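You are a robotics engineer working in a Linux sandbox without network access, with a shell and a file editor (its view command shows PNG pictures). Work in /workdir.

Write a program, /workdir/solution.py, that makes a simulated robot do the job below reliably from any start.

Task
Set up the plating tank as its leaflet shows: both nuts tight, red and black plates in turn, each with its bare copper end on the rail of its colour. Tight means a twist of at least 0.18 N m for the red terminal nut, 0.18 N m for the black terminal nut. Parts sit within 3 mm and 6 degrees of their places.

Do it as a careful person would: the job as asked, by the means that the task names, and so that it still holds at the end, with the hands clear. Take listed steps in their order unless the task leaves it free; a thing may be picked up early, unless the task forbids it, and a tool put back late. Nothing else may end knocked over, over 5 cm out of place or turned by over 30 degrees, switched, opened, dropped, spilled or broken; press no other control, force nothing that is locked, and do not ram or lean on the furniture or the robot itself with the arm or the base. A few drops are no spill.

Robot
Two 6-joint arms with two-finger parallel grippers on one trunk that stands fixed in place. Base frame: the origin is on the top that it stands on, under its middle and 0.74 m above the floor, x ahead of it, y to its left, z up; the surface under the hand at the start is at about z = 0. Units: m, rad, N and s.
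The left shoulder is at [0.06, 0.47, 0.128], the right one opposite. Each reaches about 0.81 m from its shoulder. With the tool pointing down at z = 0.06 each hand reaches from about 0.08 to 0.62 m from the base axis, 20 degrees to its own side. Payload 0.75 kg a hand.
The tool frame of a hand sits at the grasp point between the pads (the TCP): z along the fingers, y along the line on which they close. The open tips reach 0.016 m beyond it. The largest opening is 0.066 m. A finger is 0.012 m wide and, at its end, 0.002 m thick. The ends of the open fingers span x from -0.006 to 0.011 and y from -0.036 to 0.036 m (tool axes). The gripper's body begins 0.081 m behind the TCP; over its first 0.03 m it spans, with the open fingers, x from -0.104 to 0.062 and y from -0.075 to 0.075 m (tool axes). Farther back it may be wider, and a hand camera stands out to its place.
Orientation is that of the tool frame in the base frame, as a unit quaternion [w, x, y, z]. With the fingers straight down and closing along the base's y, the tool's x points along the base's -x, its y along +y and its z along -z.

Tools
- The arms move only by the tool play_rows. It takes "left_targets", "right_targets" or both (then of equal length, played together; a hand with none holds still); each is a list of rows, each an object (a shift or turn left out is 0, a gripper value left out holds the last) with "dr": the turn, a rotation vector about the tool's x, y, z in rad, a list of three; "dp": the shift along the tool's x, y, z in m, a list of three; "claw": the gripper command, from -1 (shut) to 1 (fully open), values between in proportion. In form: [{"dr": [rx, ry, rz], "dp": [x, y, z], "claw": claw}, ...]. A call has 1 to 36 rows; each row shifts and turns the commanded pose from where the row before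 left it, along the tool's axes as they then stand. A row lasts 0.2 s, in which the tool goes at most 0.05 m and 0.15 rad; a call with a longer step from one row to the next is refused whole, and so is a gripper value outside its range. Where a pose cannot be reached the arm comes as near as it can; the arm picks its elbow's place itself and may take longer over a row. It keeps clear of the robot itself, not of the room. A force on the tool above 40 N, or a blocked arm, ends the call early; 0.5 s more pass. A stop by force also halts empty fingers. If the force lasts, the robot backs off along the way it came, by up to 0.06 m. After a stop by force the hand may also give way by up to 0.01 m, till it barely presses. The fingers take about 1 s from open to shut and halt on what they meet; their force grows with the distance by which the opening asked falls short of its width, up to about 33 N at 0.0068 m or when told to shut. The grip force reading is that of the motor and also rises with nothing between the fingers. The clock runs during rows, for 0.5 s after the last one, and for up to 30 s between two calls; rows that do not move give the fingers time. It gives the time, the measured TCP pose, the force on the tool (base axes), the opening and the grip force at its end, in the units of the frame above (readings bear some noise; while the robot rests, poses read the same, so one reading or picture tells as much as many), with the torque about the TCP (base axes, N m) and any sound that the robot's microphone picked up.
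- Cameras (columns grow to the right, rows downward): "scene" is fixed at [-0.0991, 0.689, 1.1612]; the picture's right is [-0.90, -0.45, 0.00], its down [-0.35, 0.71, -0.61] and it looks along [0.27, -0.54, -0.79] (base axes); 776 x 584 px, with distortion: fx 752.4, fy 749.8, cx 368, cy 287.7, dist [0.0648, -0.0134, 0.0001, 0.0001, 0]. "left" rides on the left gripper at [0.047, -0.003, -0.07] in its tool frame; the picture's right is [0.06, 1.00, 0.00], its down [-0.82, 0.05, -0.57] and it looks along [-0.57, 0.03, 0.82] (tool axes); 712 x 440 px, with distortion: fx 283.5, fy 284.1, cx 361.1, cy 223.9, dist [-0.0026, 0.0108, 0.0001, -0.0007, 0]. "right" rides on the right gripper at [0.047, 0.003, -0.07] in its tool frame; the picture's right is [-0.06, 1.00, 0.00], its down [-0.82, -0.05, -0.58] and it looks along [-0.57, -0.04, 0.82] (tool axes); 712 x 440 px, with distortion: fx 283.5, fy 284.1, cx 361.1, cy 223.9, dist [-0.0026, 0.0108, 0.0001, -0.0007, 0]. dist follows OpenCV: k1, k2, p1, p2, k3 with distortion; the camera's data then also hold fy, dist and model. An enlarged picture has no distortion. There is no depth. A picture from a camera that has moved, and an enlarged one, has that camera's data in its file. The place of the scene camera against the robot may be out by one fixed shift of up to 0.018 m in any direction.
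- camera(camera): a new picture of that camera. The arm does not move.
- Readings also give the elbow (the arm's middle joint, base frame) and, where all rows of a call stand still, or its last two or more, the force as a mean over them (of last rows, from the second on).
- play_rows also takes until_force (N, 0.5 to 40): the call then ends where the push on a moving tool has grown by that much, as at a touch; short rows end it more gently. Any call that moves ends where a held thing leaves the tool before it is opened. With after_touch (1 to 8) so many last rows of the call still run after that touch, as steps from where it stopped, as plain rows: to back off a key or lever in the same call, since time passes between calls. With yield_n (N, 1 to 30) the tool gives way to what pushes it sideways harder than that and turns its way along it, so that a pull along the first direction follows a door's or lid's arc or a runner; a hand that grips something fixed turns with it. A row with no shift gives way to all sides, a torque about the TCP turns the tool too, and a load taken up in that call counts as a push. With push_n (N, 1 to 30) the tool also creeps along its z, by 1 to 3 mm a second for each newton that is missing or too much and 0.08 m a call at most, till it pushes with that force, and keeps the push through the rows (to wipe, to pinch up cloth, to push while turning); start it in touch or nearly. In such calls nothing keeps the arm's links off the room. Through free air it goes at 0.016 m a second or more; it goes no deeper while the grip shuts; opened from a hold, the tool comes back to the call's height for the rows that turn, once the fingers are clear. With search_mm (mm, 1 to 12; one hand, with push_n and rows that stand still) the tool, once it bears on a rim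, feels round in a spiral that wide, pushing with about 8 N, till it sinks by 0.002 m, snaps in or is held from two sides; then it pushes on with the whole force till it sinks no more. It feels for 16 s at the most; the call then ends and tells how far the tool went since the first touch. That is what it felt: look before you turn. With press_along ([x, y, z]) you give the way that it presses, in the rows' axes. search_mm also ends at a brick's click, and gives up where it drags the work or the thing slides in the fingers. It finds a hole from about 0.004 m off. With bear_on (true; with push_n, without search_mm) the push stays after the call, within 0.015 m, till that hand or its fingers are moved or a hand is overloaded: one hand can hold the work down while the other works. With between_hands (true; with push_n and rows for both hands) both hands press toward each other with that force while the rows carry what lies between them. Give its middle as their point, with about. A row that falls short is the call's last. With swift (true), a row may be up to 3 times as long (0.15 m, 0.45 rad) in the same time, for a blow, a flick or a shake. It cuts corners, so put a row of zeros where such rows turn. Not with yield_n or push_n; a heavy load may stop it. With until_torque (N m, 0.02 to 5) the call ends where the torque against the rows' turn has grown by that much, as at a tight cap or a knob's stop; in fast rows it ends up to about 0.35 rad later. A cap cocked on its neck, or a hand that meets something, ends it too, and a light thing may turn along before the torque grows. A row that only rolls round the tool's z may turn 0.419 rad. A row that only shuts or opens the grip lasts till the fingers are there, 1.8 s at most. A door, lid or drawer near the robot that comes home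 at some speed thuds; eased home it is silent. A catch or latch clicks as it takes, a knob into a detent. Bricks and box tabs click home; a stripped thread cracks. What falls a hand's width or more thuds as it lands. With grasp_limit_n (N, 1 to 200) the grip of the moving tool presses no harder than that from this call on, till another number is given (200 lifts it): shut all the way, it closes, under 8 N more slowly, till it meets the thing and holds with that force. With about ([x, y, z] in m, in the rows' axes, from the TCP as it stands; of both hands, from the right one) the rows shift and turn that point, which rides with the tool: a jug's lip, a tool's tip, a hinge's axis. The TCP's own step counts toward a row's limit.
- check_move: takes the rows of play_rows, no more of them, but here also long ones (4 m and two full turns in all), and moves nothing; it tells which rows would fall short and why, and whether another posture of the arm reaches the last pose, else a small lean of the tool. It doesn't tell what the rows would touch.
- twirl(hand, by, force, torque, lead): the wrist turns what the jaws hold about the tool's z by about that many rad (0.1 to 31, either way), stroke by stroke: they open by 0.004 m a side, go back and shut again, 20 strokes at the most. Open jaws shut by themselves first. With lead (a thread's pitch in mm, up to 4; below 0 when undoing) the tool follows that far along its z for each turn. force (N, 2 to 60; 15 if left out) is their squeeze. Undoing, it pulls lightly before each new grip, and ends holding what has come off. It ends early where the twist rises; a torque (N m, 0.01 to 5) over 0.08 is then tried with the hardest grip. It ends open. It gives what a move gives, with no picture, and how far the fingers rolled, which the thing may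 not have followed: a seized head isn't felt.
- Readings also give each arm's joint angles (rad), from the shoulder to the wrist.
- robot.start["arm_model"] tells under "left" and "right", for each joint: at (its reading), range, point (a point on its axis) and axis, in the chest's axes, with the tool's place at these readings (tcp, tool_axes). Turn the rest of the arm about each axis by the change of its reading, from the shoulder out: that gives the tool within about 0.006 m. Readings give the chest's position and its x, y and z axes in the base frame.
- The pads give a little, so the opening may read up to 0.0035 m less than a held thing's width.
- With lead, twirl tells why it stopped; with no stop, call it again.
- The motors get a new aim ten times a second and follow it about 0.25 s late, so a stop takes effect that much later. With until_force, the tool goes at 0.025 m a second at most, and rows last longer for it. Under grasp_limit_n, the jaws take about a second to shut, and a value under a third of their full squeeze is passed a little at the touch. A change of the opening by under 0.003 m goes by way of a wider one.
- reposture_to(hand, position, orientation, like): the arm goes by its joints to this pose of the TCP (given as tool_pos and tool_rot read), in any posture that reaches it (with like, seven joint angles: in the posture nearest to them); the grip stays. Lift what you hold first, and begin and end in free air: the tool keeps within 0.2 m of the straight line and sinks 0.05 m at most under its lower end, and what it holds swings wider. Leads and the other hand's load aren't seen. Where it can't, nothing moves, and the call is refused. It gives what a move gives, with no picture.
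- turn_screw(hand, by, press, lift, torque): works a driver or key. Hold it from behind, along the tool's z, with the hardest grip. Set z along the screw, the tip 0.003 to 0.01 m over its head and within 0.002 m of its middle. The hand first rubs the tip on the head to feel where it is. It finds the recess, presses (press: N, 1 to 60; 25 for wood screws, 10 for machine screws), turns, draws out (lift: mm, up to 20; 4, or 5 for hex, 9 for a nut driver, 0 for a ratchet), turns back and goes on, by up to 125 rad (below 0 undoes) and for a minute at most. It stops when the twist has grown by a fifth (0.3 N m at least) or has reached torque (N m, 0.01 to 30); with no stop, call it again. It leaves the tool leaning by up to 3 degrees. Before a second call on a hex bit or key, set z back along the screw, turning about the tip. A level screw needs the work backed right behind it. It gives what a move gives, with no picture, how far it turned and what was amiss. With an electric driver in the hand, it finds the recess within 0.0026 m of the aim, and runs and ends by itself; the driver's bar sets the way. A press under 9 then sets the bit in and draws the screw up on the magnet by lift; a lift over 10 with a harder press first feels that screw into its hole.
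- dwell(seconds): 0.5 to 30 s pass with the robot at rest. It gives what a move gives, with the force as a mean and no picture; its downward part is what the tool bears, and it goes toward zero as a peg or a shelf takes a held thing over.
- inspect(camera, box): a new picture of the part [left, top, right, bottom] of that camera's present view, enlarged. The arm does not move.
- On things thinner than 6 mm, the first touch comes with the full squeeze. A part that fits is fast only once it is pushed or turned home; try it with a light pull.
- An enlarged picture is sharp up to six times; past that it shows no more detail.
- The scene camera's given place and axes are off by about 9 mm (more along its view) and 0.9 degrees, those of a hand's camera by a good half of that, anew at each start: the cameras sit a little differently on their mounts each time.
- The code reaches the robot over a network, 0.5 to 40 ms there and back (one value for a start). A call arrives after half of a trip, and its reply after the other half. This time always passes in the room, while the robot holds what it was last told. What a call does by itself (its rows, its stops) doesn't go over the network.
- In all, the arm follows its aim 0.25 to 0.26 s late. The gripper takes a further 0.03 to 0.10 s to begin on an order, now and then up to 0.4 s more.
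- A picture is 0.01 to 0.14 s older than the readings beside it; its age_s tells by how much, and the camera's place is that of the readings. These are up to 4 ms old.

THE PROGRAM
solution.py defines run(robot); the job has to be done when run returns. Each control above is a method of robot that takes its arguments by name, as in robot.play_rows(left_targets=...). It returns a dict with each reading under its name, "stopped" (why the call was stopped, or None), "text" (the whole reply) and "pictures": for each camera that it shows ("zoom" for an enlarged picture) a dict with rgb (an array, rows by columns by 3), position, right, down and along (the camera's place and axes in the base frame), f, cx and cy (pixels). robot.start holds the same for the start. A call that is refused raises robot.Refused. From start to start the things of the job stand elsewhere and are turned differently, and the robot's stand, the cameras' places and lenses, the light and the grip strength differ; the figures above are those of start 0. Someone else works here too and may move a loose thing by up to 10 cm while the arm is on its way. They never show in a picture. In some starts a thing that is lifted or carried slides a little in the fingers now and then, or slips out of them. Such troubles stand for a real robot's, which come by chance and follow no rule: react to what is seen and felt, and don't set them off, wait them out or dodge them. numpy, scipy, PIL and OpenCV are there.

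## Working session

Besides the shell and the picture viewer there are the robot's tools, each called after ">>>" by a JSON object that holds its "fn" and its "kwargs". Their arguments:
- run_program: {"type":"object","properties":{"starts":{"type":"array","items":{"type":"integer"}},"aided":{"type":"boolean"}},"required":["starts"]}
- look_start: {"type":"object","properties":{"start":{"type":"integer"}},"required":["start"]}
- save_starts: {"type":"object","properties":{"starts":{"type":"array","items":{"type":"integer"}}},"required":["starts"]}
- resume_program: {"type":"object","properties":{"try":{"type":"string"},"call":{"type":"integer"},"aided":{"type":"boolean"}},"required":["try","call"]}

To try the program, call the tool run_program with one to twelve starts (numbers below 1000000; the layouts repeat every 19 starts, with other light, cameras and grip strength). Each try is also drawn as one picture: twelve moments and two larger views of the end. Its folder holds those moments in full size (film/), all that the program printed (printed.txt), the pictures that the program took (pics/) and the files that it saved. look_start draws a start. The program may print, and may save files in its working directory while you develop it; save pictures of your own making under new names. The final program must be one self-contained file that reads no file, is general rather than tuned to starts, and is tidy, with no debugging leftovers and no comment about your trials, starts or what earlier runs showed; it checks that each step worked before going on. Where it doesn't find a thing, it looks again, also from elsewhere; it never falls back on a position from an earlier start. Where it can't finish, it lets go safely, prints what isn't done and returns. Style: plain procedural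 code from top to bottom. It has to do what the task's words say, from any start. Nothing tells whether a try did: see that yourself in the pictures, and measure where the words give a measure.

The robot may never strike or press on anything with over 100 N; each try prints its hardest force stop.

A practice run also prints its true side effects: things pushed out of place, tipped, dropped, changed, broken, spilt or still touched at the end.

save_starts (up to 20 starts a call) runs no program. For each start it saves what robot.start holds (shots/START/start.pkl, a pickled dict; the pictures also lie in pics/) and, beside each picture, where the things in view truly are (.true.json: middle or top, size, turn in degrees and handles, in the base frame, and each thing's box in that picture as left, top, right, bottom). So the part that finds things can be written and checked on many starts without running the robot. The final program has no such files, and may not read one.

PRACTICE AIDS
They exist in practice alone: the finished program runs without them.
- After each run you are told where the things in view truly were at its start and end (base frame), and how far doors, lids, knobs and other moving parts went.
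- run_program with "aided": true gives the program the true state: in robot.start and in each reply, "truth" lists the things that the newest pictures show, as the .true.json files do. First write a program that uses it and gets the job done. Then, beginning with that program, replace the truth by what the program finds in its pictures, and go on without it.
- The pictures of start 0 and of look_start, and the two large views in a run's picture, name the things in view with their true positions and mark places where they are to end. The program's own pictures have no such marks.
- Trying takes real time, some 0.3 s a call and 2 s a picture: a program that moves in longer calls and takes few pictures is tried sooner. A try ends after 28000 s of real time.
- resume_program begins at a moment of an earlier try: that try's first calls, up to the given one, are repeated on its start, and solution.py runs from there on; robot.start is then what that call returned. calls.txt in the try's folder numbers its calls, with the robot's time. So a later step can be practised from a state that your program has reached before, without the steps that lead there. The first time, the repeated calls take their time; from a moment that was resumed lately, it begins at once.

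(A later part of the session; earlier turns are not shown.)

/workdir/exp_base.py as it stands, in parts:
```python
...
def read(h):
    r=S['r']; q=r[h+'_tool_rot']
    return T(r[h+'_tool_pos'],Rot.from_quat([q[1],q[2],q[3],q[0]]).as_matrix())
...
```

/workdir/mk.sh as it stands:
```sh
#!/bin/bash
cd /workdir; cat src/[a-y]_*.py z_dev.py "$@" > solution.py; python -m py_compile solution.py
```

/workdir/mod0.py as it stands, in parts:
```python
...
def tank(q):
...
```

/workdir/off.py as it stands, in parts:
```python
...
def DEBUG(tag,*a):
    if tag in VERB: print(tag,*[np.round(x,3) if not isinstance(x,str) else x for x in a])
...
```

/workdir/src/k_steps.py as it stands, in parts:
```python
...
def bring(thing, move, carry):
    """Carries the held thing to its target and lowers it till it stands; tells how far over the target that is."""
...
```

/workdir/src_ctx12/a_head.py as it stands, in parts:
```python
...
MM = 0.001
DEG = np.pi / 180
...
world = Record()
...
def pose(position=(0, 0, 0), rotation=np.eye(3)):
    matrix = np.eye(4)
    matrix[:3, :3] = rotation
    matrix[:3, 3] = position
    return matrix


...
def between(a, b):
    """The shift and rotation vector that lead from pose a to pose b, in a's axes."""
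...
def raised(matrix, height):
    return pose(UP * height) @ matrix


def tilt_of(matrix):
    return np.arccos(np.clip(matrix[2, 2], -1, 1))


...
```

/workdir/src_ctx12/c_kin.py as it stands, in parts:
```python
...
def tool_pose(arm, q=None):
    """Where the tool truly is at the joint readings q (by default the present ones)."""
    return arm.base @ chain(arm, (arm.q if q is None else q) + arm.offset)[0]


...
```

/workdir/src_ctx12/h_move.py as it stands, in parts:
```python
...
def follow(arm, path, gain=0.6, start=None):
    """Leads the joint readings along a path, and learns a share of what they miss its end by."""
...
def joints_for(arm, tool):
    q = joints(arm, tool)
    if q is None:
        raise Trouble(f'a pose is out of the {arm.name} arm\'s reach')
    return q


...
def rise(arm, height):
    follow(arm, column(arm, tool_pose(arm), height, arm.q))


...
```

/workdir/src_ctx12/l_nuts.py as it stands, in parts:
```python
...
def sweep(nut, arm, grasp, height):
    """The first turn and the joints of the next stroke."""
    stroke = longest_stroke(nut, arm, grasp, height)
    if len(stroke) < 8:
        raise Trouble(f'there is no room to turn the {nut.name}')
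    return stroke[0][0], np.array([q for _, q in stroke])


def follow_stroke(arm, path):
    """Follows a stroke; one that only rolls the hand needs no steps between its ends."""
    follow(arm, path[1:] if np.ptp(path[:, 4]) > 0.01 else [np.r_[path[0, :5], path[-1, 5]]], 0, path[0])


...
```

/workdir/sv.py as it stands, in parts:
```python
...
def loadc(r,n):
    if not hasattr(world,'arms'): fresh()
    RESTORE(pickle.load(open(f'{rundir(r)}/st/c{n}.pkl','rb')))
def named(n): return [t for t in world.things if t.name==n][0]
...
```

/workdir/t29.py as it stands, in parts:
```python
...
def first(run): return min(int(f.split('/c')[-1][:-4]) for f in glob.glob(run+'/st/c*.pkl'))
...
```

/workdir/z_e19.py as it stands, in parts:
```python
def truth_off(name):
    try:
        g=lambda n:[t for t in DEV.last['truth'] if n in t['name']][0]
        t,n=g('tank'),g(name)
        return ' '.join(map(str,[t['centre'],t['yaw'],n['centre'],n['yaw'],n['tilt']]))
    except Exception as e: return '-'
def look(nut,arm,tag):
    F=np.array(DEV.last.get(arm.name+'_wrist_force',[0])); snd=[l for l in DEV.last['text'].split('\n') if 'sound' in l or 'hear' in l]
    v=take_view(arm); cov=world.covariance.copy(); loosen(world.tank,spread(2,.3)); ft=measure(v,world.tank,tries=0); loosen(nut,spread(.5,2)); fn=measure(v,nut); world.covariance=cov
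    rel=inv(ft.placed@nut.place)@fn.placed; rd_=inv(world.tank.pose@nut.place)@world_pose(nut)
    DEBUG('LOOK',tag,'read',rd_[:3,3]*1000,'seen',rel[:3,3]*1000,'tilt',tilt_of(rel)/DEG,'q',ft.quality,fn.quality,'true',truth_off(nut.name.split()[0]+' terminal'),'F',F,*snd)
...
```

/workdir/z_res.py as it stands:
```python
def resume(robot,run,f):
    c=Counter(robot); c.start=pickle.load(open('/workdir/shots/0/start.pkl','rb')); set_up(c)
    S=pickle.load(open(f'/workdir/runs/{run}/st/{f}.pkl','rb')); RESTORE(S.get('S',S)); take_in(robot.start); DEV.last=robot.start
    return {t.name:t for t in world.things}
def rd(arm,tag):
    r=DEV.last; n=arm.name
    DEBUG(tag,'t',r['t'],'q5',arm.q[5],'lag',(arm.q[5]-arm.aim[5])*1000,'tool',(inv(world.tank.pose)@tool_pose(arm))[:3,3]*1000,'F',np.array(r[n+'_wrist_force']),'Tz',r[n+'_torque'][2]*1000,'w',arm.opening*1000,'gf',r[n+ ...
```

```bash
cd /workdir && python - <<'EOF'
s=open('z_e19.py').read().split("    turn,path=sweep")[0]
s+='''
    def wiggle(amp,press=0):
        tool=tool_pose(arm); out=[]
        for y in (amp,-amp,0):
            follow(arm,[joints_for(arm,tool@pose([0,y*MM,press*MM]))],gain=0); out.append(between(tool,tool_pose(arm))[:3]*1000)
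        DEBUG('WIG',amp,*out,'travel',out[0][1]-out[1][1])
    move=Record(arm=arm,grasp=grasp,turn=sweep(nut,arm,grasp,0)[0],spot=None,drop=0)
    look(nut,arm,'as was'); wiggle(2.5); look(nut,arm,'after')
    for dx,dy in [(0,0),(0,2.5),(0,-2.5),(2.5,0),(0,0)]:
        try:
            rise(arm,0.009); move.nudge=world.tank.pose[:3,:3]@[dx*MM,dy*MM,0]
            left=bring(nut,move,False); look(nut,arm,f'{dx},{dy}'); wiggle(2.5); look(nut,arm,'after')
        except Trouble as e: DEBUG('LOOK',str(e))
'''
open('z_e19.py','w').write(s)
EOF
./mk.sh z_res.py z_e19.py
```

```text
(no output)
```

>>> {"fn": "resume_program", "kwargs": {"try": "038_start215", "call": 484, "aided": true}}

```text
start 215: the program ran to its end; ended at 795 s after 76 calls; force stops 0; side effects: pt nut black is still touched; picture: runs/041_start215/film.png
truly, at the start (base frame, m): plating tank middle [0.263, -0.034, 0.054], turned -179.0 degrees; air sparger middle [0.318, 0.284, 0.069], turned 1.0 degrees; red bus rail middle [0.366, 0.477, 0.007], turned 163.0 degrees; black bus rail middle [0.353, 0.355, 0.023], turned 1.0 degrees; anode plate middle [0.272, -0.19, 0.062], turned -76.0 degrees; cathode plate middle [0.303, -0.314, 0.062], turned -76.0 degrees; anode plate middle [0.28, -0.221, 0.062], turned -76.0 degrees; cathode plate middle [0.311, -0.345, 0.062], turned -76.0 degrees; anode plate middle [0.288, -0.252, 0.062], turned -76.0 degrees; cathode plate middle [0.319, -0.376, 0.062], turned -76.0 degrees; anode plate middle [0.295, -0.283, 0.062], turned -76.0 degrees; immersion heater middle [0.396, 0.214, 0.053], turned -89.0 degrees; stem thermometer middle [0.341, 0.213, 0.053], turned -89.0 degrees; reference probe middle [0.291, 0.212,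 0.053], turned -89.0 degrees; red terminal nut middle [0.464, 0.208, 0.017], turned 0.0 degrees; black terminal nut middle [0.512, 0.382, 0.013], turned -89.0 degrees
truly, at the end (base frame, m): plating tank middle [0.264, -0.035, 0.054], turned -179.0 degrees; air sparger middle [0.264, -0.034, 0.077], turned -179.0 degrees; red bus rail middle [0.265, -0.085, 0.103], turned -179.0 degrees; black bus rail middle [0.263, 0.015, 0.103], turned -179.0 degrees; anode plate middle [0.272, -0.19, 0.062], turned -76.0 degrees; cathode plate middle [0.303, -0.314, 0.062], turned -76.0 degrees; anode plate middle [0.28, -0.221, 0.062], turned -76.0 degrees; cathode plate middle [0.311, -0.345, 0.062], turned -76.0 degrees; anode plate middle [0.288, -0.252, 0.062], turned -76.0 degrees; cathode plate middle [0.319, -0.376, 0.062], turned -76.0 degrees; anode plate middle [0.295, -0.283, 0.062], turned -76.0 degrees; immersion heater middle [0.396, 0.214, 0.053], turned -89.0 degrees; stem thermometer middle [0.341, 0.213, 0.053], turned -89.0 degrees; reference probe middle [0.291, 0.212, 0.053], turned -89.0 degrees; red terminal nut middle [0.161, -0.087, 0.109], turned -18.0 degrees; black terminal nut middle [0.16, 0.011, 0.127], turned 104.0 degrees
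```

```bash
cd /workdir; grep -E "^(LOOK|WIG)" runs/041_start215/debug.txt | sed -E 's/ +/ /g; s/\[ /[/g' | cut -c1-200
```

```text
LOOK as was read [0.4 1.2 0.3] seen [0.2 0.8 0.1] tilt 1.01 q 0.84 0.8 true [0.264, -0.036, 0.054] -178.0 [0.158, 0.009, 0.117] 110.0 1 F [-2.4 6.6 -2.5]
WIG 2.5 [-0.4 0.4 -0.2] [-0.2 -0. 0. ] [-1. 0.2 0.9] travel 0.4
LOOK after read [0.6 0.1 -0.6] seen [0.4 -0.9 -0.8] tilt 0.89 q 0.89 0.85 true [0.264, -0.036, 0.054] -178.0 [0.158, 0.01, 0.115] 109.0 0 F [1.9 -8.4 5.3]
LOOK 0,0 read [0.6 -1.2 -0.7] seen [0.5 -1.4 -0.8] tilt 0.73 q 0.82 0.95 true [0.264, -0.034, 0.054] -179.0 [0.159, 0.014, 0.115] 104.0 0 F [-0.8 0.5 -3. ]
WIG 2.5 [-0.2 0. 0.1] [0. -0. -0.] [-0. -0. -0.] travel 0.01
LOOK after read [0.7 -1.2 -0.7] seen [0.3 -1.4 -1. ] tilt 0.52 q 0.89 0.95 true [0.264, -0.034, 0.054] -179.0 [0.159, 0.014, 0.115] 104.0 0 F [-0.3 8.7 -7.7]
LOOK 0,2.5 read [0.1 3.4 -0.2] seen [0.3 3.1 -0.4] tilt 0.62 q 0.81 0.75 true [0.264, -0.034, 0.054] -179.0 [0.16, 0.009, 0.116] 104.0 4 F [0.6 -2.8 1.4]
WIG 2.5 [-0.3 0.8 -0.1] [0.5 0.2 -0.1] [0.7 -0.2 -0. ] travel 0.64
LOOK after read [-0.1 4.2 -0.1] seen [-0.1 4. -0.5] tilt 0.37 q 0.79 0.75 true [0.264, -0.034, 0.054] -179.0 [0.16, 0.008, 0.116] 104.0 4 F [1.1 -4.1 0.5]
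LOOK 0,-2.5 read [1.2 -1.9 -2.6] seen [0.2 -2.6 -3.2] tilt 0.31 q 0.67 0.88 true [0.264, -0.035, 0.054] -179.0 [0.159, 0.013, 0.115] 104.0 0 F [-2. 5.3 -4.3]
WIG 2.5 [0.1 0.3 0. ] [0.4 -0.2 -0.1] [0.1 -0.2 0.1] travel 0.53
LOOK after read [1. -1.7 -2.7] seen [0.4 -2.2 -2.6] tilt 0.3 q 0.63 0.93 true [0.264, -0.035, 0.054] -179.0 [0.159, 0.013, 0.115] 104.0 0 F [1.8 -5. 2.4]
LOOK 2.5,0 read [0.9 -0.7 0.1] seen [-0.3 -1.2 0.4] tilt 0.5 q 0.8 0.75 true [0.264, -0.035, 0.054] -179.0 [0.159, 0.012, 0.118] 104.0 5 F [-2.8 8.4 -3.1]
WIG 2.5 [-0.2 1.4 -1.3] [0.2 -4.6 1. ] [0.6 -3. 0.7] travel 6.01
LOOK after read [-2. 0. -0.5] seen [-3.7 0.2 -0.2] tilt 0.59 q 0.83 0.8 true [0.264, -0.035, 0.054] -179.0 [0.162, 0.011, 0.118] 104.0 5 F [3.3 -11.6 1.4]
LOOK the black nut has slid in the fingers
```

```bash
cd /workdir && python - <<'EOF'
s=open('z_e19.py').read().split("    def wiggle")[0].replace("t['centre'],t['yaw'],","t['centre'],t['yaw'],t['foot_top_z'],")
s+='''    def tug(hs):
        tool=tool_pose(arm)
        for h in hs:
            follow(arm,[joints_for(arm,raised(tool,h*MM))],gain=0); DEBUG('WIG',h,(tool_pose(arm)-tool)[:3,3]*1000); look(nut,arm,'')
    move=Record(arm=arm,grasp=grasp,turn=sweep(nut,arm,grasp,0)[0],spot=None,drop=0)
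    look(nut,arm,'as was'); tug((2,4,6))
    rise(arm,0.004); move.nudge=world.tank.pose[:3,:3]@[0.3*MM,-.5*MM,0]
    left=bring(nut,move,False); look(nut,arm,'put')
    turn,path=sweep(nut,arm,grasp,0); path=path+arm.q-path[0]
    follow_stroke(arm,path[:11]); look(nut,arm,'40 deg'); tug((2,4,6,0))
    path=path+arm.q-path[10]; follow_stroke(arm,path[10:41]); look(nut,arm,'160 deg'); tug((2,4,6,8,0))
    path=path+arm.q-path[40]; follow_stroke(arm,path[40:]); look(nut,arm,'end'); tug((5,0))
'''
open('z_e19.py','w').write(s)
EOF
./mk.sh z_res.py z_e19.py
```

```text
(no output)
```

>>> {"fn": "resume_program", "kwargs": {"try": "038_start215", "call": 484, "aided": true}}

```text
start 215: the program ran to its end; ended at 779 s after 48 calls; force stops 0; side effects: pt nut black is still touched; picture: runs/042_start215/film.png
truly, at the start (base frame, m): plating tank middle [0.263, -0.034, 0.054], turned -179.0 degrees; air sparger middle [0.318, 0.284, 0.069], turned 1.0 degrees; red bus rail middle [0.366, 0.477, 0.007], turned 163.0 degrees; black bus rail middle [0.353, 0.355, 0.023], turned 1.0 degrees; anode plate middle [0.272, -0.19, 0.062], turned -76.0 degrees; cathode plate middle [0.303, -0.314, 0.062], turned -76.0 degrees; anode plate middle [0.28, -0.221, 0.062], turned -76.0 degrees; cathode plate middle [0.311, -0.345, 0.062], turned -76.0 degrees; anode plate middle [0.288, -0.252, 0.062], turned -76.0 degrees; cathode plate middle [0.319, -0.376, 0.062], turned -76.0 degrees; anode plate middle [0.295, -0.283, 0.062], turned -76.0 degrees; immersion heater middle [0.396, 0.214, 0.053], turned -89.0 degrees; stem thermometer middle [0.341, 0.213, 0.053], turned -89.0 degrees; reference probe middle [0.291, 0.212, 0.053], turned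 -89.0 degrees; red terminal nut middle [0.464, 0.208, 0.017], turned 0.0 degrees; black terminal nut middle [0.512, 0.382, 0.013], turned -89.0 degrees
truly, at the end (base frame, m): plating tank middle [0.265, -0.033, 0.054], turned -180.0 degrees; air sparger middle [0.264, -0.032, 0.077], turned -180.0 degrees; red bus rail middle [0.265, -0.083, 0.103], turned -180.0 degrees; black bus rail middle [0.265, 0.017, 0.103], turned -180.0 degrees; anode plate middle [0.272, -0.19, 0.062], turned -76.0 degrees; cathode plate middle [0.303, -0.314, 0.062], turned -76.0 degrees; anode plate middle [0.28, -0.221, 0.062], turned -76.0 degrees; cathode plate middle [0.311, -0.345, 0.062], turned -76.0 degrees; anode plate middle [0.288, -0.252, 0.062], turned -76.0 degrees; cathode plate middle [0.319, -0.376, 0.062], turned -76.0 degrees; anode plate middle [0.295, -0.283, 0.062], turned -76.0 degrees; immersion heater middle [0.396, 0.214, 0.053], turned -89.0 degrees; stem thermometer middle [0.341, 0.213, 0.053], turned -89.0 degrees; reference probe middle [0.291, 0.212, 0.053], turned -89.0 degrees; red terminal nut middle [0.161, -0.084, 0.109], turned -19.0 degrees; black terminal nut middle [0.16, 0.016, 0.115], turned 145.0 degrees
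```

```bash
cd /workdir; grep -E "^(LOOK|WIG)" runs/042_start215/debug.txt | sed -E 's/ +/ /g; s/\[ /[/g; s/ tilt.*true/ T/' | cut -c1-200 | tr '\n' ' ' | sed -E 's/ (WIG|LOOK [^r])/\n\1/g'
```

```text
LOOK as was read [0.4 1.2 0.3] seen [0.3 0.8 0.1] T [0.264, -0.036, 0.054] -178.0 [0.0, 0.108] [0.158, 0.009, 0.117] 110.0 1 F [-2.4 6.6 -2.5]
WIG 2 [0.1 -0.3 1.6] LOOK read [0.3 1.4 1.9] seen [0.2 1.2 1.9] T [0.264, -0.036, 0.054] -178.0 [0.0, 0.108] [0.158, 0.008, 0.118] 110.0 1 F [-2.2 5.8 -3. ]
WIG 4 [0.7 -0.8 4.9] LOOK read [-0.3 2. 5.3] seen [-0.4 1.8 5. ] T [0.264, -0.036, 0.054] -178.0 [0.0, 0.108] [0.159, 0.008, 0.122] 110.0 1 F [1.4 -5.2 -2.8]
WIG 6 [0. 0.8 5.9] LOOK read [0.4 0.2 6.2] seen [-0.1 0.3 6. ] T [0.264, -0.036, 0.054] -178.0 [0.0, 0.108] [0.159, 0.01, 0.123] 110.0 1 F [0.7 -4.6 -3.4]
LOOK put read [0.6 -0.8 -1. ] seen [0.4 -0.9 -1. ] T [0.264, -0.036, 0.054] -178.0 [0.0, 0.108] [0.158, 0.011, 0.115] 105.0 0 F [0.3 1.3 -0.8]
LOOK 40 deg read [0.5 -0.9 -1.1] seen [-0.2 -0.4 -0.3] T [0.264, -0.036, 0.054] -178.0 [0.0, 0.108] [0.158, 0.011, 0.115] 65.0 0 F [-1.5 2.3 -3.9]
WIG 2 [-0. -0.1 0. ] LOOK read [0.5 -0.8 -1.1] seen [-0.2 -0.5 -0.3] T [0.264, -0.036, 0.054] -178.0 [0.0, 0.108] [0.158, 0.011, 0.115] 65.0 0 F [-1.3 2.5 -5.8]
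WIG 4 [1.3 2. 0.1] LOOK read [-0.7 -3.1 -0.9] seen [-0.2 -0.6 -0. ] T [0.264, -0.035, 0.054] -179.0 [0.0, 0.108] [0.159, 0.013, 0.116] 65.0 0 F [-1.2 2.6 -11.7]
WIG 6 [1.6 2.8 0.5] LOOK read [-1. -4. -0.6] seen [-0.4 -0.9 -0.8] T [0.264, -0.034, 0.054] -179.0 [0.0, 0.109] [0.16, 0.014, 0.116] 65.0 0 F [-1. 4.2 -12. ]
WIG 0 [1.1 2.7 -0. ] LOOK read [-0.6 -3.7 -1.1] seen [-0.3 -1. -0.9] T [0.264, -0.035, 0.054] -179.0 [0.0, 0.108] [0.159, 0.013, 0.115] 65.0 0 F [2.6 -6.7 7.1]
LOOK 160 deg read [-0.7 -3.4 -1.3] seen [-0.1 -1.8 -1.7] T [0.264, -0.035, 0.054] -179.0 [0.0, 0.108] [0.159, 0.013, 0.115] -55.0 0 F [-2.2 8.3 -6.2]
WIG 2 [-0. 0.1 -0. ] LOOK read [-0.6 -3.6 -1.4] seen [-0.2 -1.9 -1.6] T [0.264, -0.035, 0.054] -179.0 [0.0, 0.108] [0.159, 0.013, 0.115] -55.0 0 F [-1.7 5. -7.2]
WIG 4 [1.7 1.5 1.8] LOOK read [-2.4 -5.2 0.5] seen [-0.4 -2. -1.2] T [0.265, -0.034, 0.055] -180.0 [0.0, 0.11] [0.161, 0.015, 0.117] -55.0 1 F [0.2 5.3 -9.4]
WIG 6 [1.5 1.1 1.8] LOOK read [-2.2 -4.7 0.5] seen [-0.2 -2. -1.3] T [0.265, -0.034, 0.055] -179.0 [0.0, 0.11] [0.161, 0.015, 0.117] -55.0 1 F [0.5 3.4 -10.7]
WIG 8 [2.3 2.3 2.5] LOOK read [-3.1 -6. 1.2] seen [-0.4 -2.2 -0.6] T [0.265, -0.033, 0.055] 180.0 [0.0, 0.111] [0.161, 0.016, 0.118] -55.0 1 F [0. 6.7 -13.8]
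WIG 0 [0.4 1.5 -0.1] LOOK read [-1.1 -5. -1.5] seen [-0.3 -1.9 -1.6] T [0.264, -0.034, 0.054] -179.0 [0.0, 0.108] [0.16, 0.015, 0.115] -55.0 0 F [3.8 -10.6 2.2]
LOOK end read [-0.9 -5.2 -1.7] seen [0.1 -5.7 -3.6] T [0.264, -0.034, 0.054] -179.0 [0.0, 0.108] [0.16, 0.015, 0.115] 145.0 0 F [-0.5 0.1 -1.2]
WIG 5 [1.4 2.2 1. ] LOOK read [-2.3 -7.6 -0.6] seen [-1. -7.5 -1.3] T [0.265, -0.032, 0.055] 180.0 [0.0, 0.109] [0.161, 0.017, 0.116] 145.0 0 F [-0.8 6.8 -12.2]
WIG 0 [0.8 1.7 0.1] LOOK read [-1.7 -7. -1.6] seen [-0.4 -6.2 -2.7] T [0.265, -0.033, 0.054] -180.0 [0.0, 0.108] [0.16, 0.016, 0.115] 145.0 0 F [1.1 -2. 5.2] 
```

```bash
cd /workdir && export OMP_NUM_THREADS=1 OPENBLAS_NUM_THREADS=1; python sv.py runs/038_start215 88 89 100 131; for v in 88 89 100 131; do awk "/^view $v /{p=1;print;next} /^view /{p=0} p" runs/038_start215/debug.txt | grep -E "^(view|sight|follow|settle)" | head -8 | sed -E 's/ +/ /g; s/\[ /[/g' | cut -c1-130; done; python - <<'EOF'
from sv import *
for c in (540,590,695):
    loadc('runs/038_start215',c); n=named('black nut'); print(c,(n.pose[:3,3]*1000).round(),tilt_of(n.pose)/DEG,n.failures,[(t.name,(t.pose[:3,3]*1000).round()) for t in world.things if t.kind=='plate' and t.pose is not None][:7])
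EOF
```

```text
view 88 right call 547 [373.5 -343.4 166.6]
sight black nut 0 0.62 0.05 0.05 0.59 [0.7 0.4 -1.6 -14.4 -4. 0.8] [4. 3. 2. 60. 46. 88.]
sight black nut 1 0.65 0.05 0.05 0.64 [-0.4 -1.9 -1.6 -24.6 -2.7 -0.6] [4. 4. 3. 92. 50. 90.]
sight black nut 2 0.63 0.04 0.04 1.93 [1.4 5.2 3.4 -78.3 -53.6 14.5] [4. 6. 6. 219. 70. 102.]
follow right [6.9 -9.3 -14.7 8.8 8.8 -0.9] [1. 1. 1. -1. -1. -1.] [-5.2 -13.1 6.7 7.6 3.6 -1.3]
follow right [7.2 -7. -12.3 9.7 6.8 2. ] [-1. 1. 1. -1. -1. 0.] [-9.3 -7.5 15.5 2.3 -1.7 -0.7]
follow right [7. -5.2 -11.7 9.7 6.1 4. ] [-1. 1. 1. -1. -1. 0.] [-13.6 -3.3 22.9 -3.5 -5.8 -1.9]
follow right [6.8 -5.6 -2.4 6.5 -0.5 5.1] [-1. 1. 1. -1. -1. -1.] [-17.8 -0.2 30. -9.3 -9.4 -4.3]
view 89 right call 555 [371.9 -340.7 79. ]
sight black nut 0 0.3 0.02 0.02 0.2 [-0.4 -0.1 0.3 -5.9 -1. 0. ] [3. 1. 1. 45. 30. 88.]
sight black nut 1 0.39 0.03 0.03 4.81 [-1.1 1.8 4. -51.5 6.1 2.6] [3. 2. 2. 83. 35. 89.]
sight black nut 2 0.32 0.03 0.03 0.06 [0. 0. 0.8 40. -1.1 -0.5] [4. 5. 5. 215. 61. 102.]
follow right [-31.1 15.6 13.3 -17.9 -16. -16.3] [0. -1. -1. 1. 1. 1.] [-34.5 3.4 32.6 -12.9 -17.8 -11.7]
follow right [-10.6 9.3 -0.6 -6.8 -4.3 -2. ] [0. -1. 0. 0. 0. 0.] [-15.8 -6. 24.7 -2.2 -8.3 -1.9]
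follow right [-0. 0.2 -3.7 -2. -2.9 -0. ] [-1. -1. 0. -1. -1. -1.] [0. 0. 0. 0. 0. 0.]
follow left [5.5 -2.5 1.3 -5.5 2.8 -8.4] [1. 1. -1. 1. 1. 1.] [-0.6 -1.2 -0.6 1.6 2.5 -1.2]
view 100 right call 595 [375.1 -332.7 167.6]
sight black nut 0 0.34 0.03 0.03 0.52 [-1.3 0.7 -1.4 3.8 -3.9 0.1] [4. 2. 2. 55. 50. 88.]
sight black nut 1 0.56 0.04 0.04 0.95 [0.8 0.6 2.7 -31.8 -3. 1.9] [4. 3. 3. 89. 53. 89.]
sight black nut 2 0.54 0.05 0.05 1.06 [0.3 -4.6 3.1 -40.6 8.9 1.8] [4. 6. 6. 217. 73. 103.]
follow right [0.6 -34.8 -23.6 1.6 43.9 11.5] [1. 1. 1. -1. -1. -1.] [-0.3 -0.7 1.8 1.3 1.9 3.4]
follow right [1.2 11. -7.2 -1.8 -1.8 -3.9] [0. -1. -1. 1. 1. 1.] [-0.6 15.1 12.6 0.6 -18.1 -1.8]
follow right [0. 6.7 -0.8 -0.1 2.2 0. ] [0. -1. 0. 0. 0. 0.] [-1.3 8.6 16.9 1.7 -17. 0.5]
follow right [-1.8 -2.7 10.1 2.1 -5.5 -0. ] [-1. -1. 1. -1. -1. -1.] [0. 0. 0. 0. 0. 0.]
view 131 right call 700 [365.2 -358.4 164.6]
sight black nut 0 0.34 0.01 0.01 0.44 [1.2 0. 1.4 15.2 1. -0.4] [4. 2. 2. 82. 54. 88.]
sight black nut 1 0.38 0.02 0.02 0.23 [0.9 0.4 1.1 6.7 12. -0.2] [4. 3. 3. 107. 57. 89.]
sight black nut 2 0.52 0.04 0.04 2.94 [-0.6 -8.3 -2.4 148.5 4.3 -2.1] [4. 6. 6. 226. 75. 102.]
follow right [0.9 5.6 1.3 -5.2 -0.7 -2.7] [0. -1. -1. 1. 1. 1.] [-4.1 2.5 -11.8 -1.1 8.7 -3.1]
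follow right [0.3 1.1 -0.2 0.2 -0.3 1. ] [0. -1. 0. 0. 0. 0.] [-4.7 -0.9 -12.6 2. 9.1 -1.4]
follow right [-0. 3.1 -5.8 -0. 1.4 -2. ] [-1. -1. -1. -1. -1. -1.] [0. 0. 0. 0. 0. 0.]
follow left [0. 0. 0. 0. 0. 0.] [0. 0. 0. 0. 0. 0.] [-0.3 -7.1 6.3 0.3 -6.8 0.6]
540 [ 374. -342.   15.] 89.01404680760614 2 [('red plate 1', array([ 284., -256.,   83.])), ('red plate 2', array([ 270., -193.,   83.])), ('red plate 3', array([ 277., -224.,   83.])), ('red plate 4', array([ 291., -287.,   83.])), ('black plate 1', array([ 313., -380.,   83.])), ('black plate 2', array([ 306., -349.,   83.])), ('black plate 3', array([ 299., -318.,   83.]))]
590 [ 353. -334.   15.] 88.05025561129892 3 [('red plate 1', array([ 278., -203.,   83.])), ('red plate 2', array([ 283., -235.,   83.])), ('red plate 3', array([ 289., -266.,   83.])), ('red plate 4', array([ 295., -298.,   83.])), ('black plate 1', array([ 311., -393.,   83.])), ('black plate 2', array([ 307., -361.,   83.])), ('black plate 3', array([ 300., -329.,   83.]))]
695 [ 344. -367.   15.] 88.7492006911915 8 [('red plate 1', array([ 278., -203.,   82.])), ('red plate 2', array([ 284., -234.,   83.])), ('red plate 3', array([ 290., -266.,   83.])), ('red plate 4', array([ 295., -298.,   83.])), ('black plate 1', array([ 311., -393.,   83.])), ('black plate 2', array([ 307., -361.,   83.])), ('black plate 3', array([ 301., -329.,   83.]))]
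```

View /workdir/v/a.png

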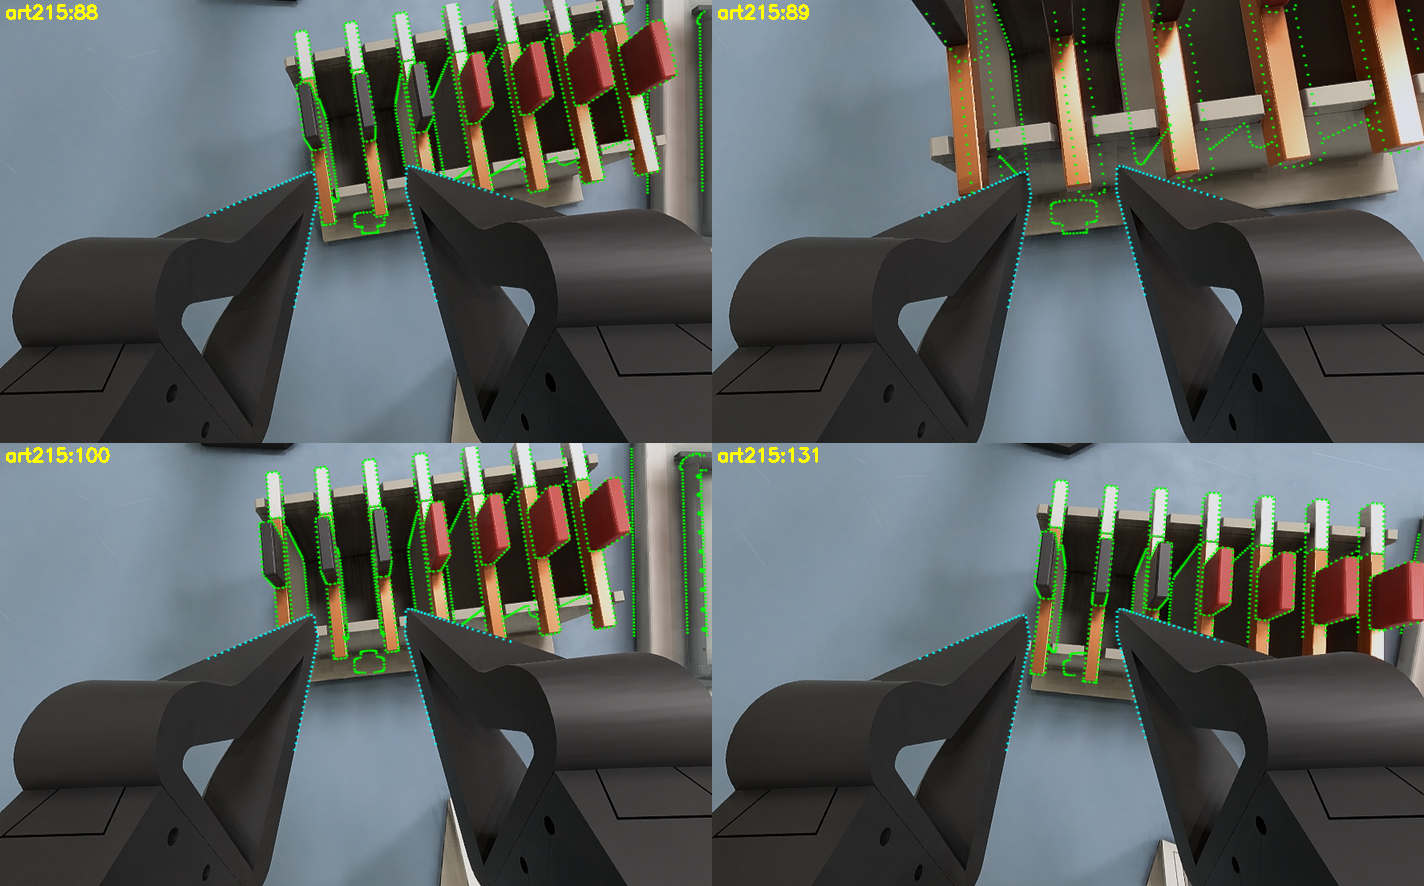

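```bash
cd /workdir && export OMP_NUM_THREADS=1 OPENBLAS_NUM_THREADS=1; nproc; cat > t53.py <<'EOF'
import glob,re,numpy as np
num=lambda s:[float(x) for x in re.findall(r'-?\d+\.?\d*(?:e-?\d+)?',s)]
W={}; first=[]; top=[]; st=[]
for f in sorted(glob.glob('runs/0*/debug.txt')):
    if int(f[5:8]) not in (27,29,32,33,36,37,38): continue
    L=open(f).read().split('\n'); name=f[5:-10]; seen=set()
    for i,l in enumerate(L):
        if l.startswith('found'):
            k=re.sub(r' [\d.]+','',l[6:]); W.setdefault(k,[]).append((num(l)[-3],name))
        if l.startswith('track tank'):
            a=l.split()[2]; q,s,sur=num(l)[:3]
            if L[i-1].startswith('view'): top.append((q,s,sur,name,a,L[i-1].split()[1]))
            if num(l)[9]>12 and q>.55 and s>.2 and sur<30: first.append((q,s,sur,name,a))
        if l.startswith('sight tank') and not L[i-1].startswith('sight tank'):
            st.append((max(num(m)[1] for m in L[i:i+3] if m.startswith('sight tank')),name))
for k,v in W.items(): print(k,len(v),np.percentile([x[0] for x in v],[5,50]).round(2),[(a,n[4:].replace('start','')) for a,n in sorted(v)[:6]])
print('first',len(first),sorted(first)[:6],sorted(first,key=lambda x:-x[2])[:5])
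print('top',len(top),[t for t in sorted(top) if '216' not in t[3]][:10]); print([t[:3]+t[4:] for t in top if '216' in t[3]])
a=np.array([q for q,n in st if '216' not in n]); print('sight',len(a),np.percentile(a,[.5,1,5,25,50]), np.percentile([q for q,n in st if '216' in n],[5,25,50,75,95]))
EOF
python t53.py
```

```text
1
tank 63 [0.85 0.92] [(0.77, '155'), (0.83, '225'), (0.85, '154'), (0.85, '181'), (0.85, '186'), (0.85, '195')]
red plate 258 [0.69 0.84] [(0.57, '155'), (0.59, '3'), (0.59, '3'), (0.6, '3'), (0.64, '181'), (0.64, '183')]
black plate 199 [0.68 0.81] [(0.61, '7'), (0.62, '154'), (0.62, '7'), (0.63, '164'), (0.64, '195'), (0.67, '184')]
sparger 82 [0.46 0.74] [(0.26, '216'), (0.44, '9'), (0.44, '9'), (0.46, '172'), (0.46, '179'), (0.47, '15')]
red rail 72 [0.57 0.77] [(0.36, '169'), (0.39, '0'), (0.4, '0'), (0.51, '0'), (0.62, '175'), (0.62, '186')]
black rail 65 [0.64 0.83] [(0.57, '197'), (0.63, '198'), (0.63, '216'), (0.64, '159'), (0.66, '217'), (0.7, '3')]
heater 63 [0.89 0.97] [(0.86, '221'), (0.87, '152'), (0.87, '216'), (0.89, '18'), (0.89, '18'), (0.9, '215')]
probe 61 [0.89 0.92] [(0.86, '186'), (0.88, '170'), (0.88, '179'), (0.89, '18'), (0.89, '18'), (0.89, '18')]
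thermometer 61 [0.86 0.93] [(0.72, '3'), (0.76, '3'), (0.83, '182'), (0.86, '152'), (0.86, '220'), (0.87, '221')]
leaflet 61 [0.76 0.88] [(0.72, '216'), (0.72, '222'), (0.74, '184'), (0.76, '169'), (0.76, '200'), (0.77, '192')]
red nut 64 [0.76 0.91] [(0.58, '186'), (0.66, '216'), (0.75, '182'), (0.76, '166'), (0.76, '223'), (0.78, '201')]
black nut 69 [0.59 0.83] [(0.34, '215'), (0.35, '215'), (0.35, '215'), (0.54, '194'), (0.66, '155'), (0.66, '179')]
first 61 [(0.59, 0.8, 29.63, '038_start216', 'left'), (0.7, 0.84, 4.77, '027_start170', 'left'), (0.74, 1.1, 3.18, '038_start222', 'right'), (0.87, 1.58, 2.41, '038_start225', 'right'), (0.87, 1.76, 4.04, '036_start3', 'left'), (0.88, 1.45, 1.15, '029_start186', 'right')] [(0.59, 0.8, 29.63, '038_start216', 'left'), (0.99, 1.65, 7.49, '027_start164', 'right'), (0.94, 1.86, 7.09, '029_start189', 'right'), (0.93, 1.51, 6.5, '038_start223', 'right'), (0.98, 1.92, 5.92, '027_start154', 'right')]
top 356 [(0.66, 1.47, 0.99, '032_start194', 'left', '61'), (0.66, 2.33, 0.3, '027_start154', 'right', '218'), (0.67, 1.41, 1.38, '029_start173', 'left', '66'), (0.68, 1.53, 1.15, '032_start194', 'left', '71'), (0.68, 1.73, 7.33, '029_start173', 'right', '67'), (0.7, 1.89, 0.31, '027_start152', 'left', '123'), (0.7, 1.98, 1.92, '029_start183', 'left', '141'), (0.7, 2.07, 1.24, '029_start182', 'right', '141'), (0.7, 2.07, 2.51, '029_start182', 'left', '142'), (0.71, 1.85, 0.49, '027_start152', 'right', '122')]
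[(0.99, 1.6, 4.28, 'right', '10'), (0.21, 0.47, 11.67, 'left', '11'), (0.53, 0.62, 12.88, 'left', '20'), (0.96, 1.6, 0.3, 'right', '21'), (0.68, 1.09, 16.53, 'left', '22'), (0.61, 0.77, 9.14, 'left', '31'), (0.97, 1.61, 0.1, 'right', '32'), (0.67, 1.11, 15.47, 'left', '33'), (0.59, 0.68, 13.15, 'left', '42'), (0.94, 1.56, 0.84, 'right', '43'), (0.37, 0.63, 39.82, 'left', '44'), (0.07, 0.06, 0.6, 'left', '99'), (0.97, 1.62, 0.4, 'right', '100'), (0.66, 1.08, 5.17, 'left', '101'), (0.57, 0.58, 3.11, 'left', '110'), (0.99, 1.66, 0.39, 'right', '111'), (0.7, 1.14, 4.04, 'left', '112'), (0.58, 0.6, 3.38, 'left', '163'), (0.97, 1.62, 1.08, 'right', '164'), (0.76, 1.41, 18.89, 'left', '165')]
sight 4006 [0.54 0.57 0.62 0.72 0.79] [0.5185 0.6425 0.7    0.77   0.82  ]
```

```bash
cd /workdir && f(){ grep -E "^(=====|plan|left |placed|TROUBLE|gripped|found|view|slid)" runs/038_start$1/debug.txt | sed -E 's/ +/ /g; s/\[ /[/g' | cut -c1-120 | awk '/^view/{v=$2; next} {print "v" v, $0}'; }; f 214 | grep -v slid\ \\[ | grep -E "red plate 4" | tail -n +2; echo; f 218 | grep sparger | head -9; echo; f 220 | grep "black nut" | head -12; echo; f 223 | grep "black nut" | head -8
```

```text
v76 ===== red plate 4 call 593 t 844.5 cpu 44.05
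v76 plan red plate 4 right -32 0 3.19 direct
v79 gripped red plate 4 7.2 7.9 [0.5 0.3 -0.4 1.1 -0.7 -0.1] 33.0
v81 TROUBLE the red plate 4 has slid in the fingers
v81 ===== red plate 4 call 619 t 892.5 cpu 44.64
v81 plan red plate 4 right -32 0 2.46 direct
v83 left red plate 4 52.12 [-2.2 -1.3 52.4 -1.7 18. 4.3]
v85 left red plate 4 51.79 [-2.4 -1.4 52.1 2.4 18.3 -1.1]
v87 left red plate 4 51.42 [-2. 0.1 51.9 1.1 21.5 -0.2]
v89 left red plate 4 51.57 [-3.1 0.7 51.8 6. 19.1 4. ]
v90 left red plate 4 51.8 [-2.9 -1.8 52.3 1.2 17.3 2. ]
v90 TROUBLE the red plate 4 does not go in
v90 ===== red plate 4 call 718 t 971.0 cpu 46.68
v90 plan red plate 4 right -32 0 2.47 direct
v92 left red plate 4 51.4 [-2.7 0.7 52.7 -1.1 17.2 -4.1]
v93 left red plate 4 51.49 [-2.3 0.5 51.7 3.5 19. 3.5]
v94 left red plate 4 51.48 [-0.5 -0.2 51.5 -8.5 14.8 0.4]
v95 left red plate 4 51.74 [-1.9 -0.2 52.5 -5.3 9.5 -4.3]
v96 left red plate 4 51.3 [-2.3 -0.6 51.7 2.6 18.1 -1.2]
v96 TROUBLE the red plate 4 does not go in
v99 left red plate 4 43.38 [9.1 -2.8 43.2 12.4 -6.5 -20.7]
v105 left red plate 4 12.26 [0.4 0.1 12.5 13.6 3.4 0. ]
v106 TROUBLE the red plate 4 has slid in the fingers
v116 found red plate 4 0.88 0.98 0.36
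v142 ===== red plate 4 call 1105 t 1452.1 cpu 66.83
v142 plan red plate 4 right -48 270 25.44 [305.5 -9.4 83. ]
v145 gripped red plate 4 31.3 31.6 [-0.3 -0.2 -0.2 -1.6 -1.2 0.1] 32.6
v150 left red plate 4 -1.29 [0. 2. -0.7 18.4 -1.8 1.6]
v151 ===== red plate 4 call 1165 t 1521.5 cpu 70.32
v151 plan red plate 4 left -8 90 1.02 direct
v154 gripped red plate 4 31.1 31.6 [-0.4 0.6 -0.2 -1.2 -3.1 -4.1] 33.2
v158 left red plate 4 3.64 [0.3 0. 3.8 4.1 -6.8 -3.3]
v159 placed red plate 4 0.74 0.28 [0.6 -0.2 -0.3 2.3 -4.1 1.5]

v11 found sparger 0.82 0.93 1.47
v11 ===== sparger call 37 t 107.6 cpu 18.07
v11 plan sparger left 32 240 3.27 direct
v13 TROUBLE the sparger is not where it was
v23 found sparger 0.6 0.86 0.9
v23 ===== sparger call 72 t 231.8 cpu 24.74
v23 plan sparger left 32 240 3.15 direct
v26 gripped sparger 12.5 14.0 [0.1 1. 0.9 -5.7 1.9 -0.5] 33.1
v32 left sparger -0.22 [-2. -1. -0.5 -4.1 6.9 -3.5]

v11 found black nut 0.81 0.91 0.08
v33 ===== black nut call 177 t 278.3 cpu 23.44
v33 plan black nut right 0 165 0.36 direct
v35 TROUBLE the black nut is not where it was
v45 found black nut 0.86 1.0 0.08
v109 ===== black nut call 727 t 1090.6 cpu 56.88
v109 plan black nut right 0 135 0.29 direct
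v112 gripped black nut 25.0 25.6 [-0.5 1. 0.8 0.1 -1.2 -3.3] 25.7
v116 left black nut 1.06 [-0. -0.4 1.1 0.9 4.3 2.6]
v116 ===== black nut on stud call 763 t 1151.3 cpu 61.07
v117 gripped black nut 24.2 25.6 [-1.3 0.1 0.7 1.6 -7.9 -0.9] 25.7
v118 gripped black nut 25.0 25.6 [0.4 -0.4 0.4 7.4 -2. 3.1] 26.1

v11 found black nut 0.73 0.94 0.08
v57 ===== black nut call 375 t 589.9 cpu 57.16
v57 TROUBLE no arm can bring the black nut to its place
v57 ===== black nut call 375 t 589.9 cpu 71.78
v57 plan black nut left 0 90 52.09 direct
v60 gripped black nut 24.3 25.6 [-0.2 0.4 1.1 -0.2 -2.4 -2.8] 32.8
v64 left black nut -0.92 [0.2 -0.9 -0.9 -2.7 -0. -0.8]
v64 ===== black nut on stud call 410 t 674.8 cpu 84.07
```

```bash
cd /workdir && export OMP_NUM_THREADS=1 OPENBLAS_NUM_THREADS=1; python sv.py runs/038_start214 81 85 runs/038_start218 12 13 runs/038_start220 34 35; g(){ awk "/^view $2 /{p=1;print;next} /^view /{p=0} p" runs/038_start$1/debug.txt | grep -E "^(view|sight|slid)" | head -8 | sed -E 's/ +/ /g; s/\[ /[/g' | cut -c1-130; }; g 214 80; g 214 81; g 214 85; g 218 12; g 218 13; g 220 34; g 220 35
```

```text
view 80 right call 615 [319.2 -113. 247.4]
sight red plate 4 0 0.86 0.09 0.09 0.47 [-0.8 -0.1 0.1 0.4 9.5 -5.4] [2. 1. 2. 11. 37. 11.]
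slid [-1. 0.1 0.6 2.6 -8.8 3.8]
view 81 right call 618 [160.2 141.8 244.5]
sight red plate 4 0 0.7 0.07 0.07 0.42 [-0.4 -0.1 -0.3 0.2 6.7 0.4] [1. 0. 1. 10. 19. 5.]
sight red plate 4 1 0.74 0.08 0.08 1.81 [-2.5 -0.3 -1.4 -1.5 71.2 7.5] [3. 1. 2. 30. 72. 28.]
sight red plate 4 2 0.81 0.08 0.08 4.64 [2.5 0.1 -10. 13.6 -169.2 -1.1] [7. 2. 5. 64. 211. 63.]
slid [3.6 0.2 9.7 14.2 158.5 -2.2]
view 85 right call 649 [163.5 136.9 215.4]
sight red plate 4 0 0.75 0.07 0.07 0.07 [-0. -0. 0. -0.3 -3.2 -0.2] [1. 0. 1. 9. 17. 4.]
sight red plate 4 1 0.77 0.07 0.07 0.01 [-0. -0. 0. -1. -6.2 -0.9] [3. 1. 2. 30. 71. 28.]
sight red plate 4 2 0.78 0.07 0.07 0.0 [-0.3 0. -0.1 0.1 -2.8 -1. ] [7. 2. 5. 64. 211. 63.]
slid [-0.8 0.1 0.8 4. 23. -0.6]
sight tank 0 0.85 0.9 0.93 0.93 [0.3 -0.2 0.2 0.2 -0.8 0.1] [0. 0. 0. 3. 3. 3.]
view 12 left call 40 [228.7 324.5 214.3]
sight sparger 0 0.82 0.33 0.33 0.74 [-0.4 0.7 0.5 0.7 0.7 0.1] [1. 1. 1. 5. 5. 6.]
view 13 left call 42 [227.3 325. 183. ]
sight sparger 0 0.0 0.0 0.0 0.0 [0. -0. -0. -0. -0. 0.] [1. 1. 1. 4. 4. 6.]
sight sparger 1 0.0 0.0 0.0 0.0 [0. -0. -0. -0. -0. 0.1] [2. 2. 1. 6. 6. 18.]
sight sparger 2 0.31 0.08 0.08 14.45 [12.8 -14.3 0.1 0.5 0.3 25.9] [5. 5. 2. 14. 14. 53.]
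view 34 right call 182 [391.6 -140.4 169.6]
sight black nut 0 0.84 0.07 0.09 0.64 [-0.5 1.3 0.1 -0.1 0. 2.8] [1. 2. 2. 10. 10. 61.]
view 35 right call 185 [392.7 -141.5 65.5]
sight black nut 0 0.0 0.0 0.0 0.0 [0. 0. 0. -0. -0. 0.] [1. 1. 2. 9. 10. 60.]
sight black nut 1 0.0 0.0 0.0 0.0 [0. 0. 0. -0. -0. 0.] [2. 2. 2. 20. 20. 92.]
sight black nut 2 0.0 0.0 0.0 0.0 [0. 0. 0. -0. -0. 0.] [5. 5. 2. 53. 53. 219.]
```

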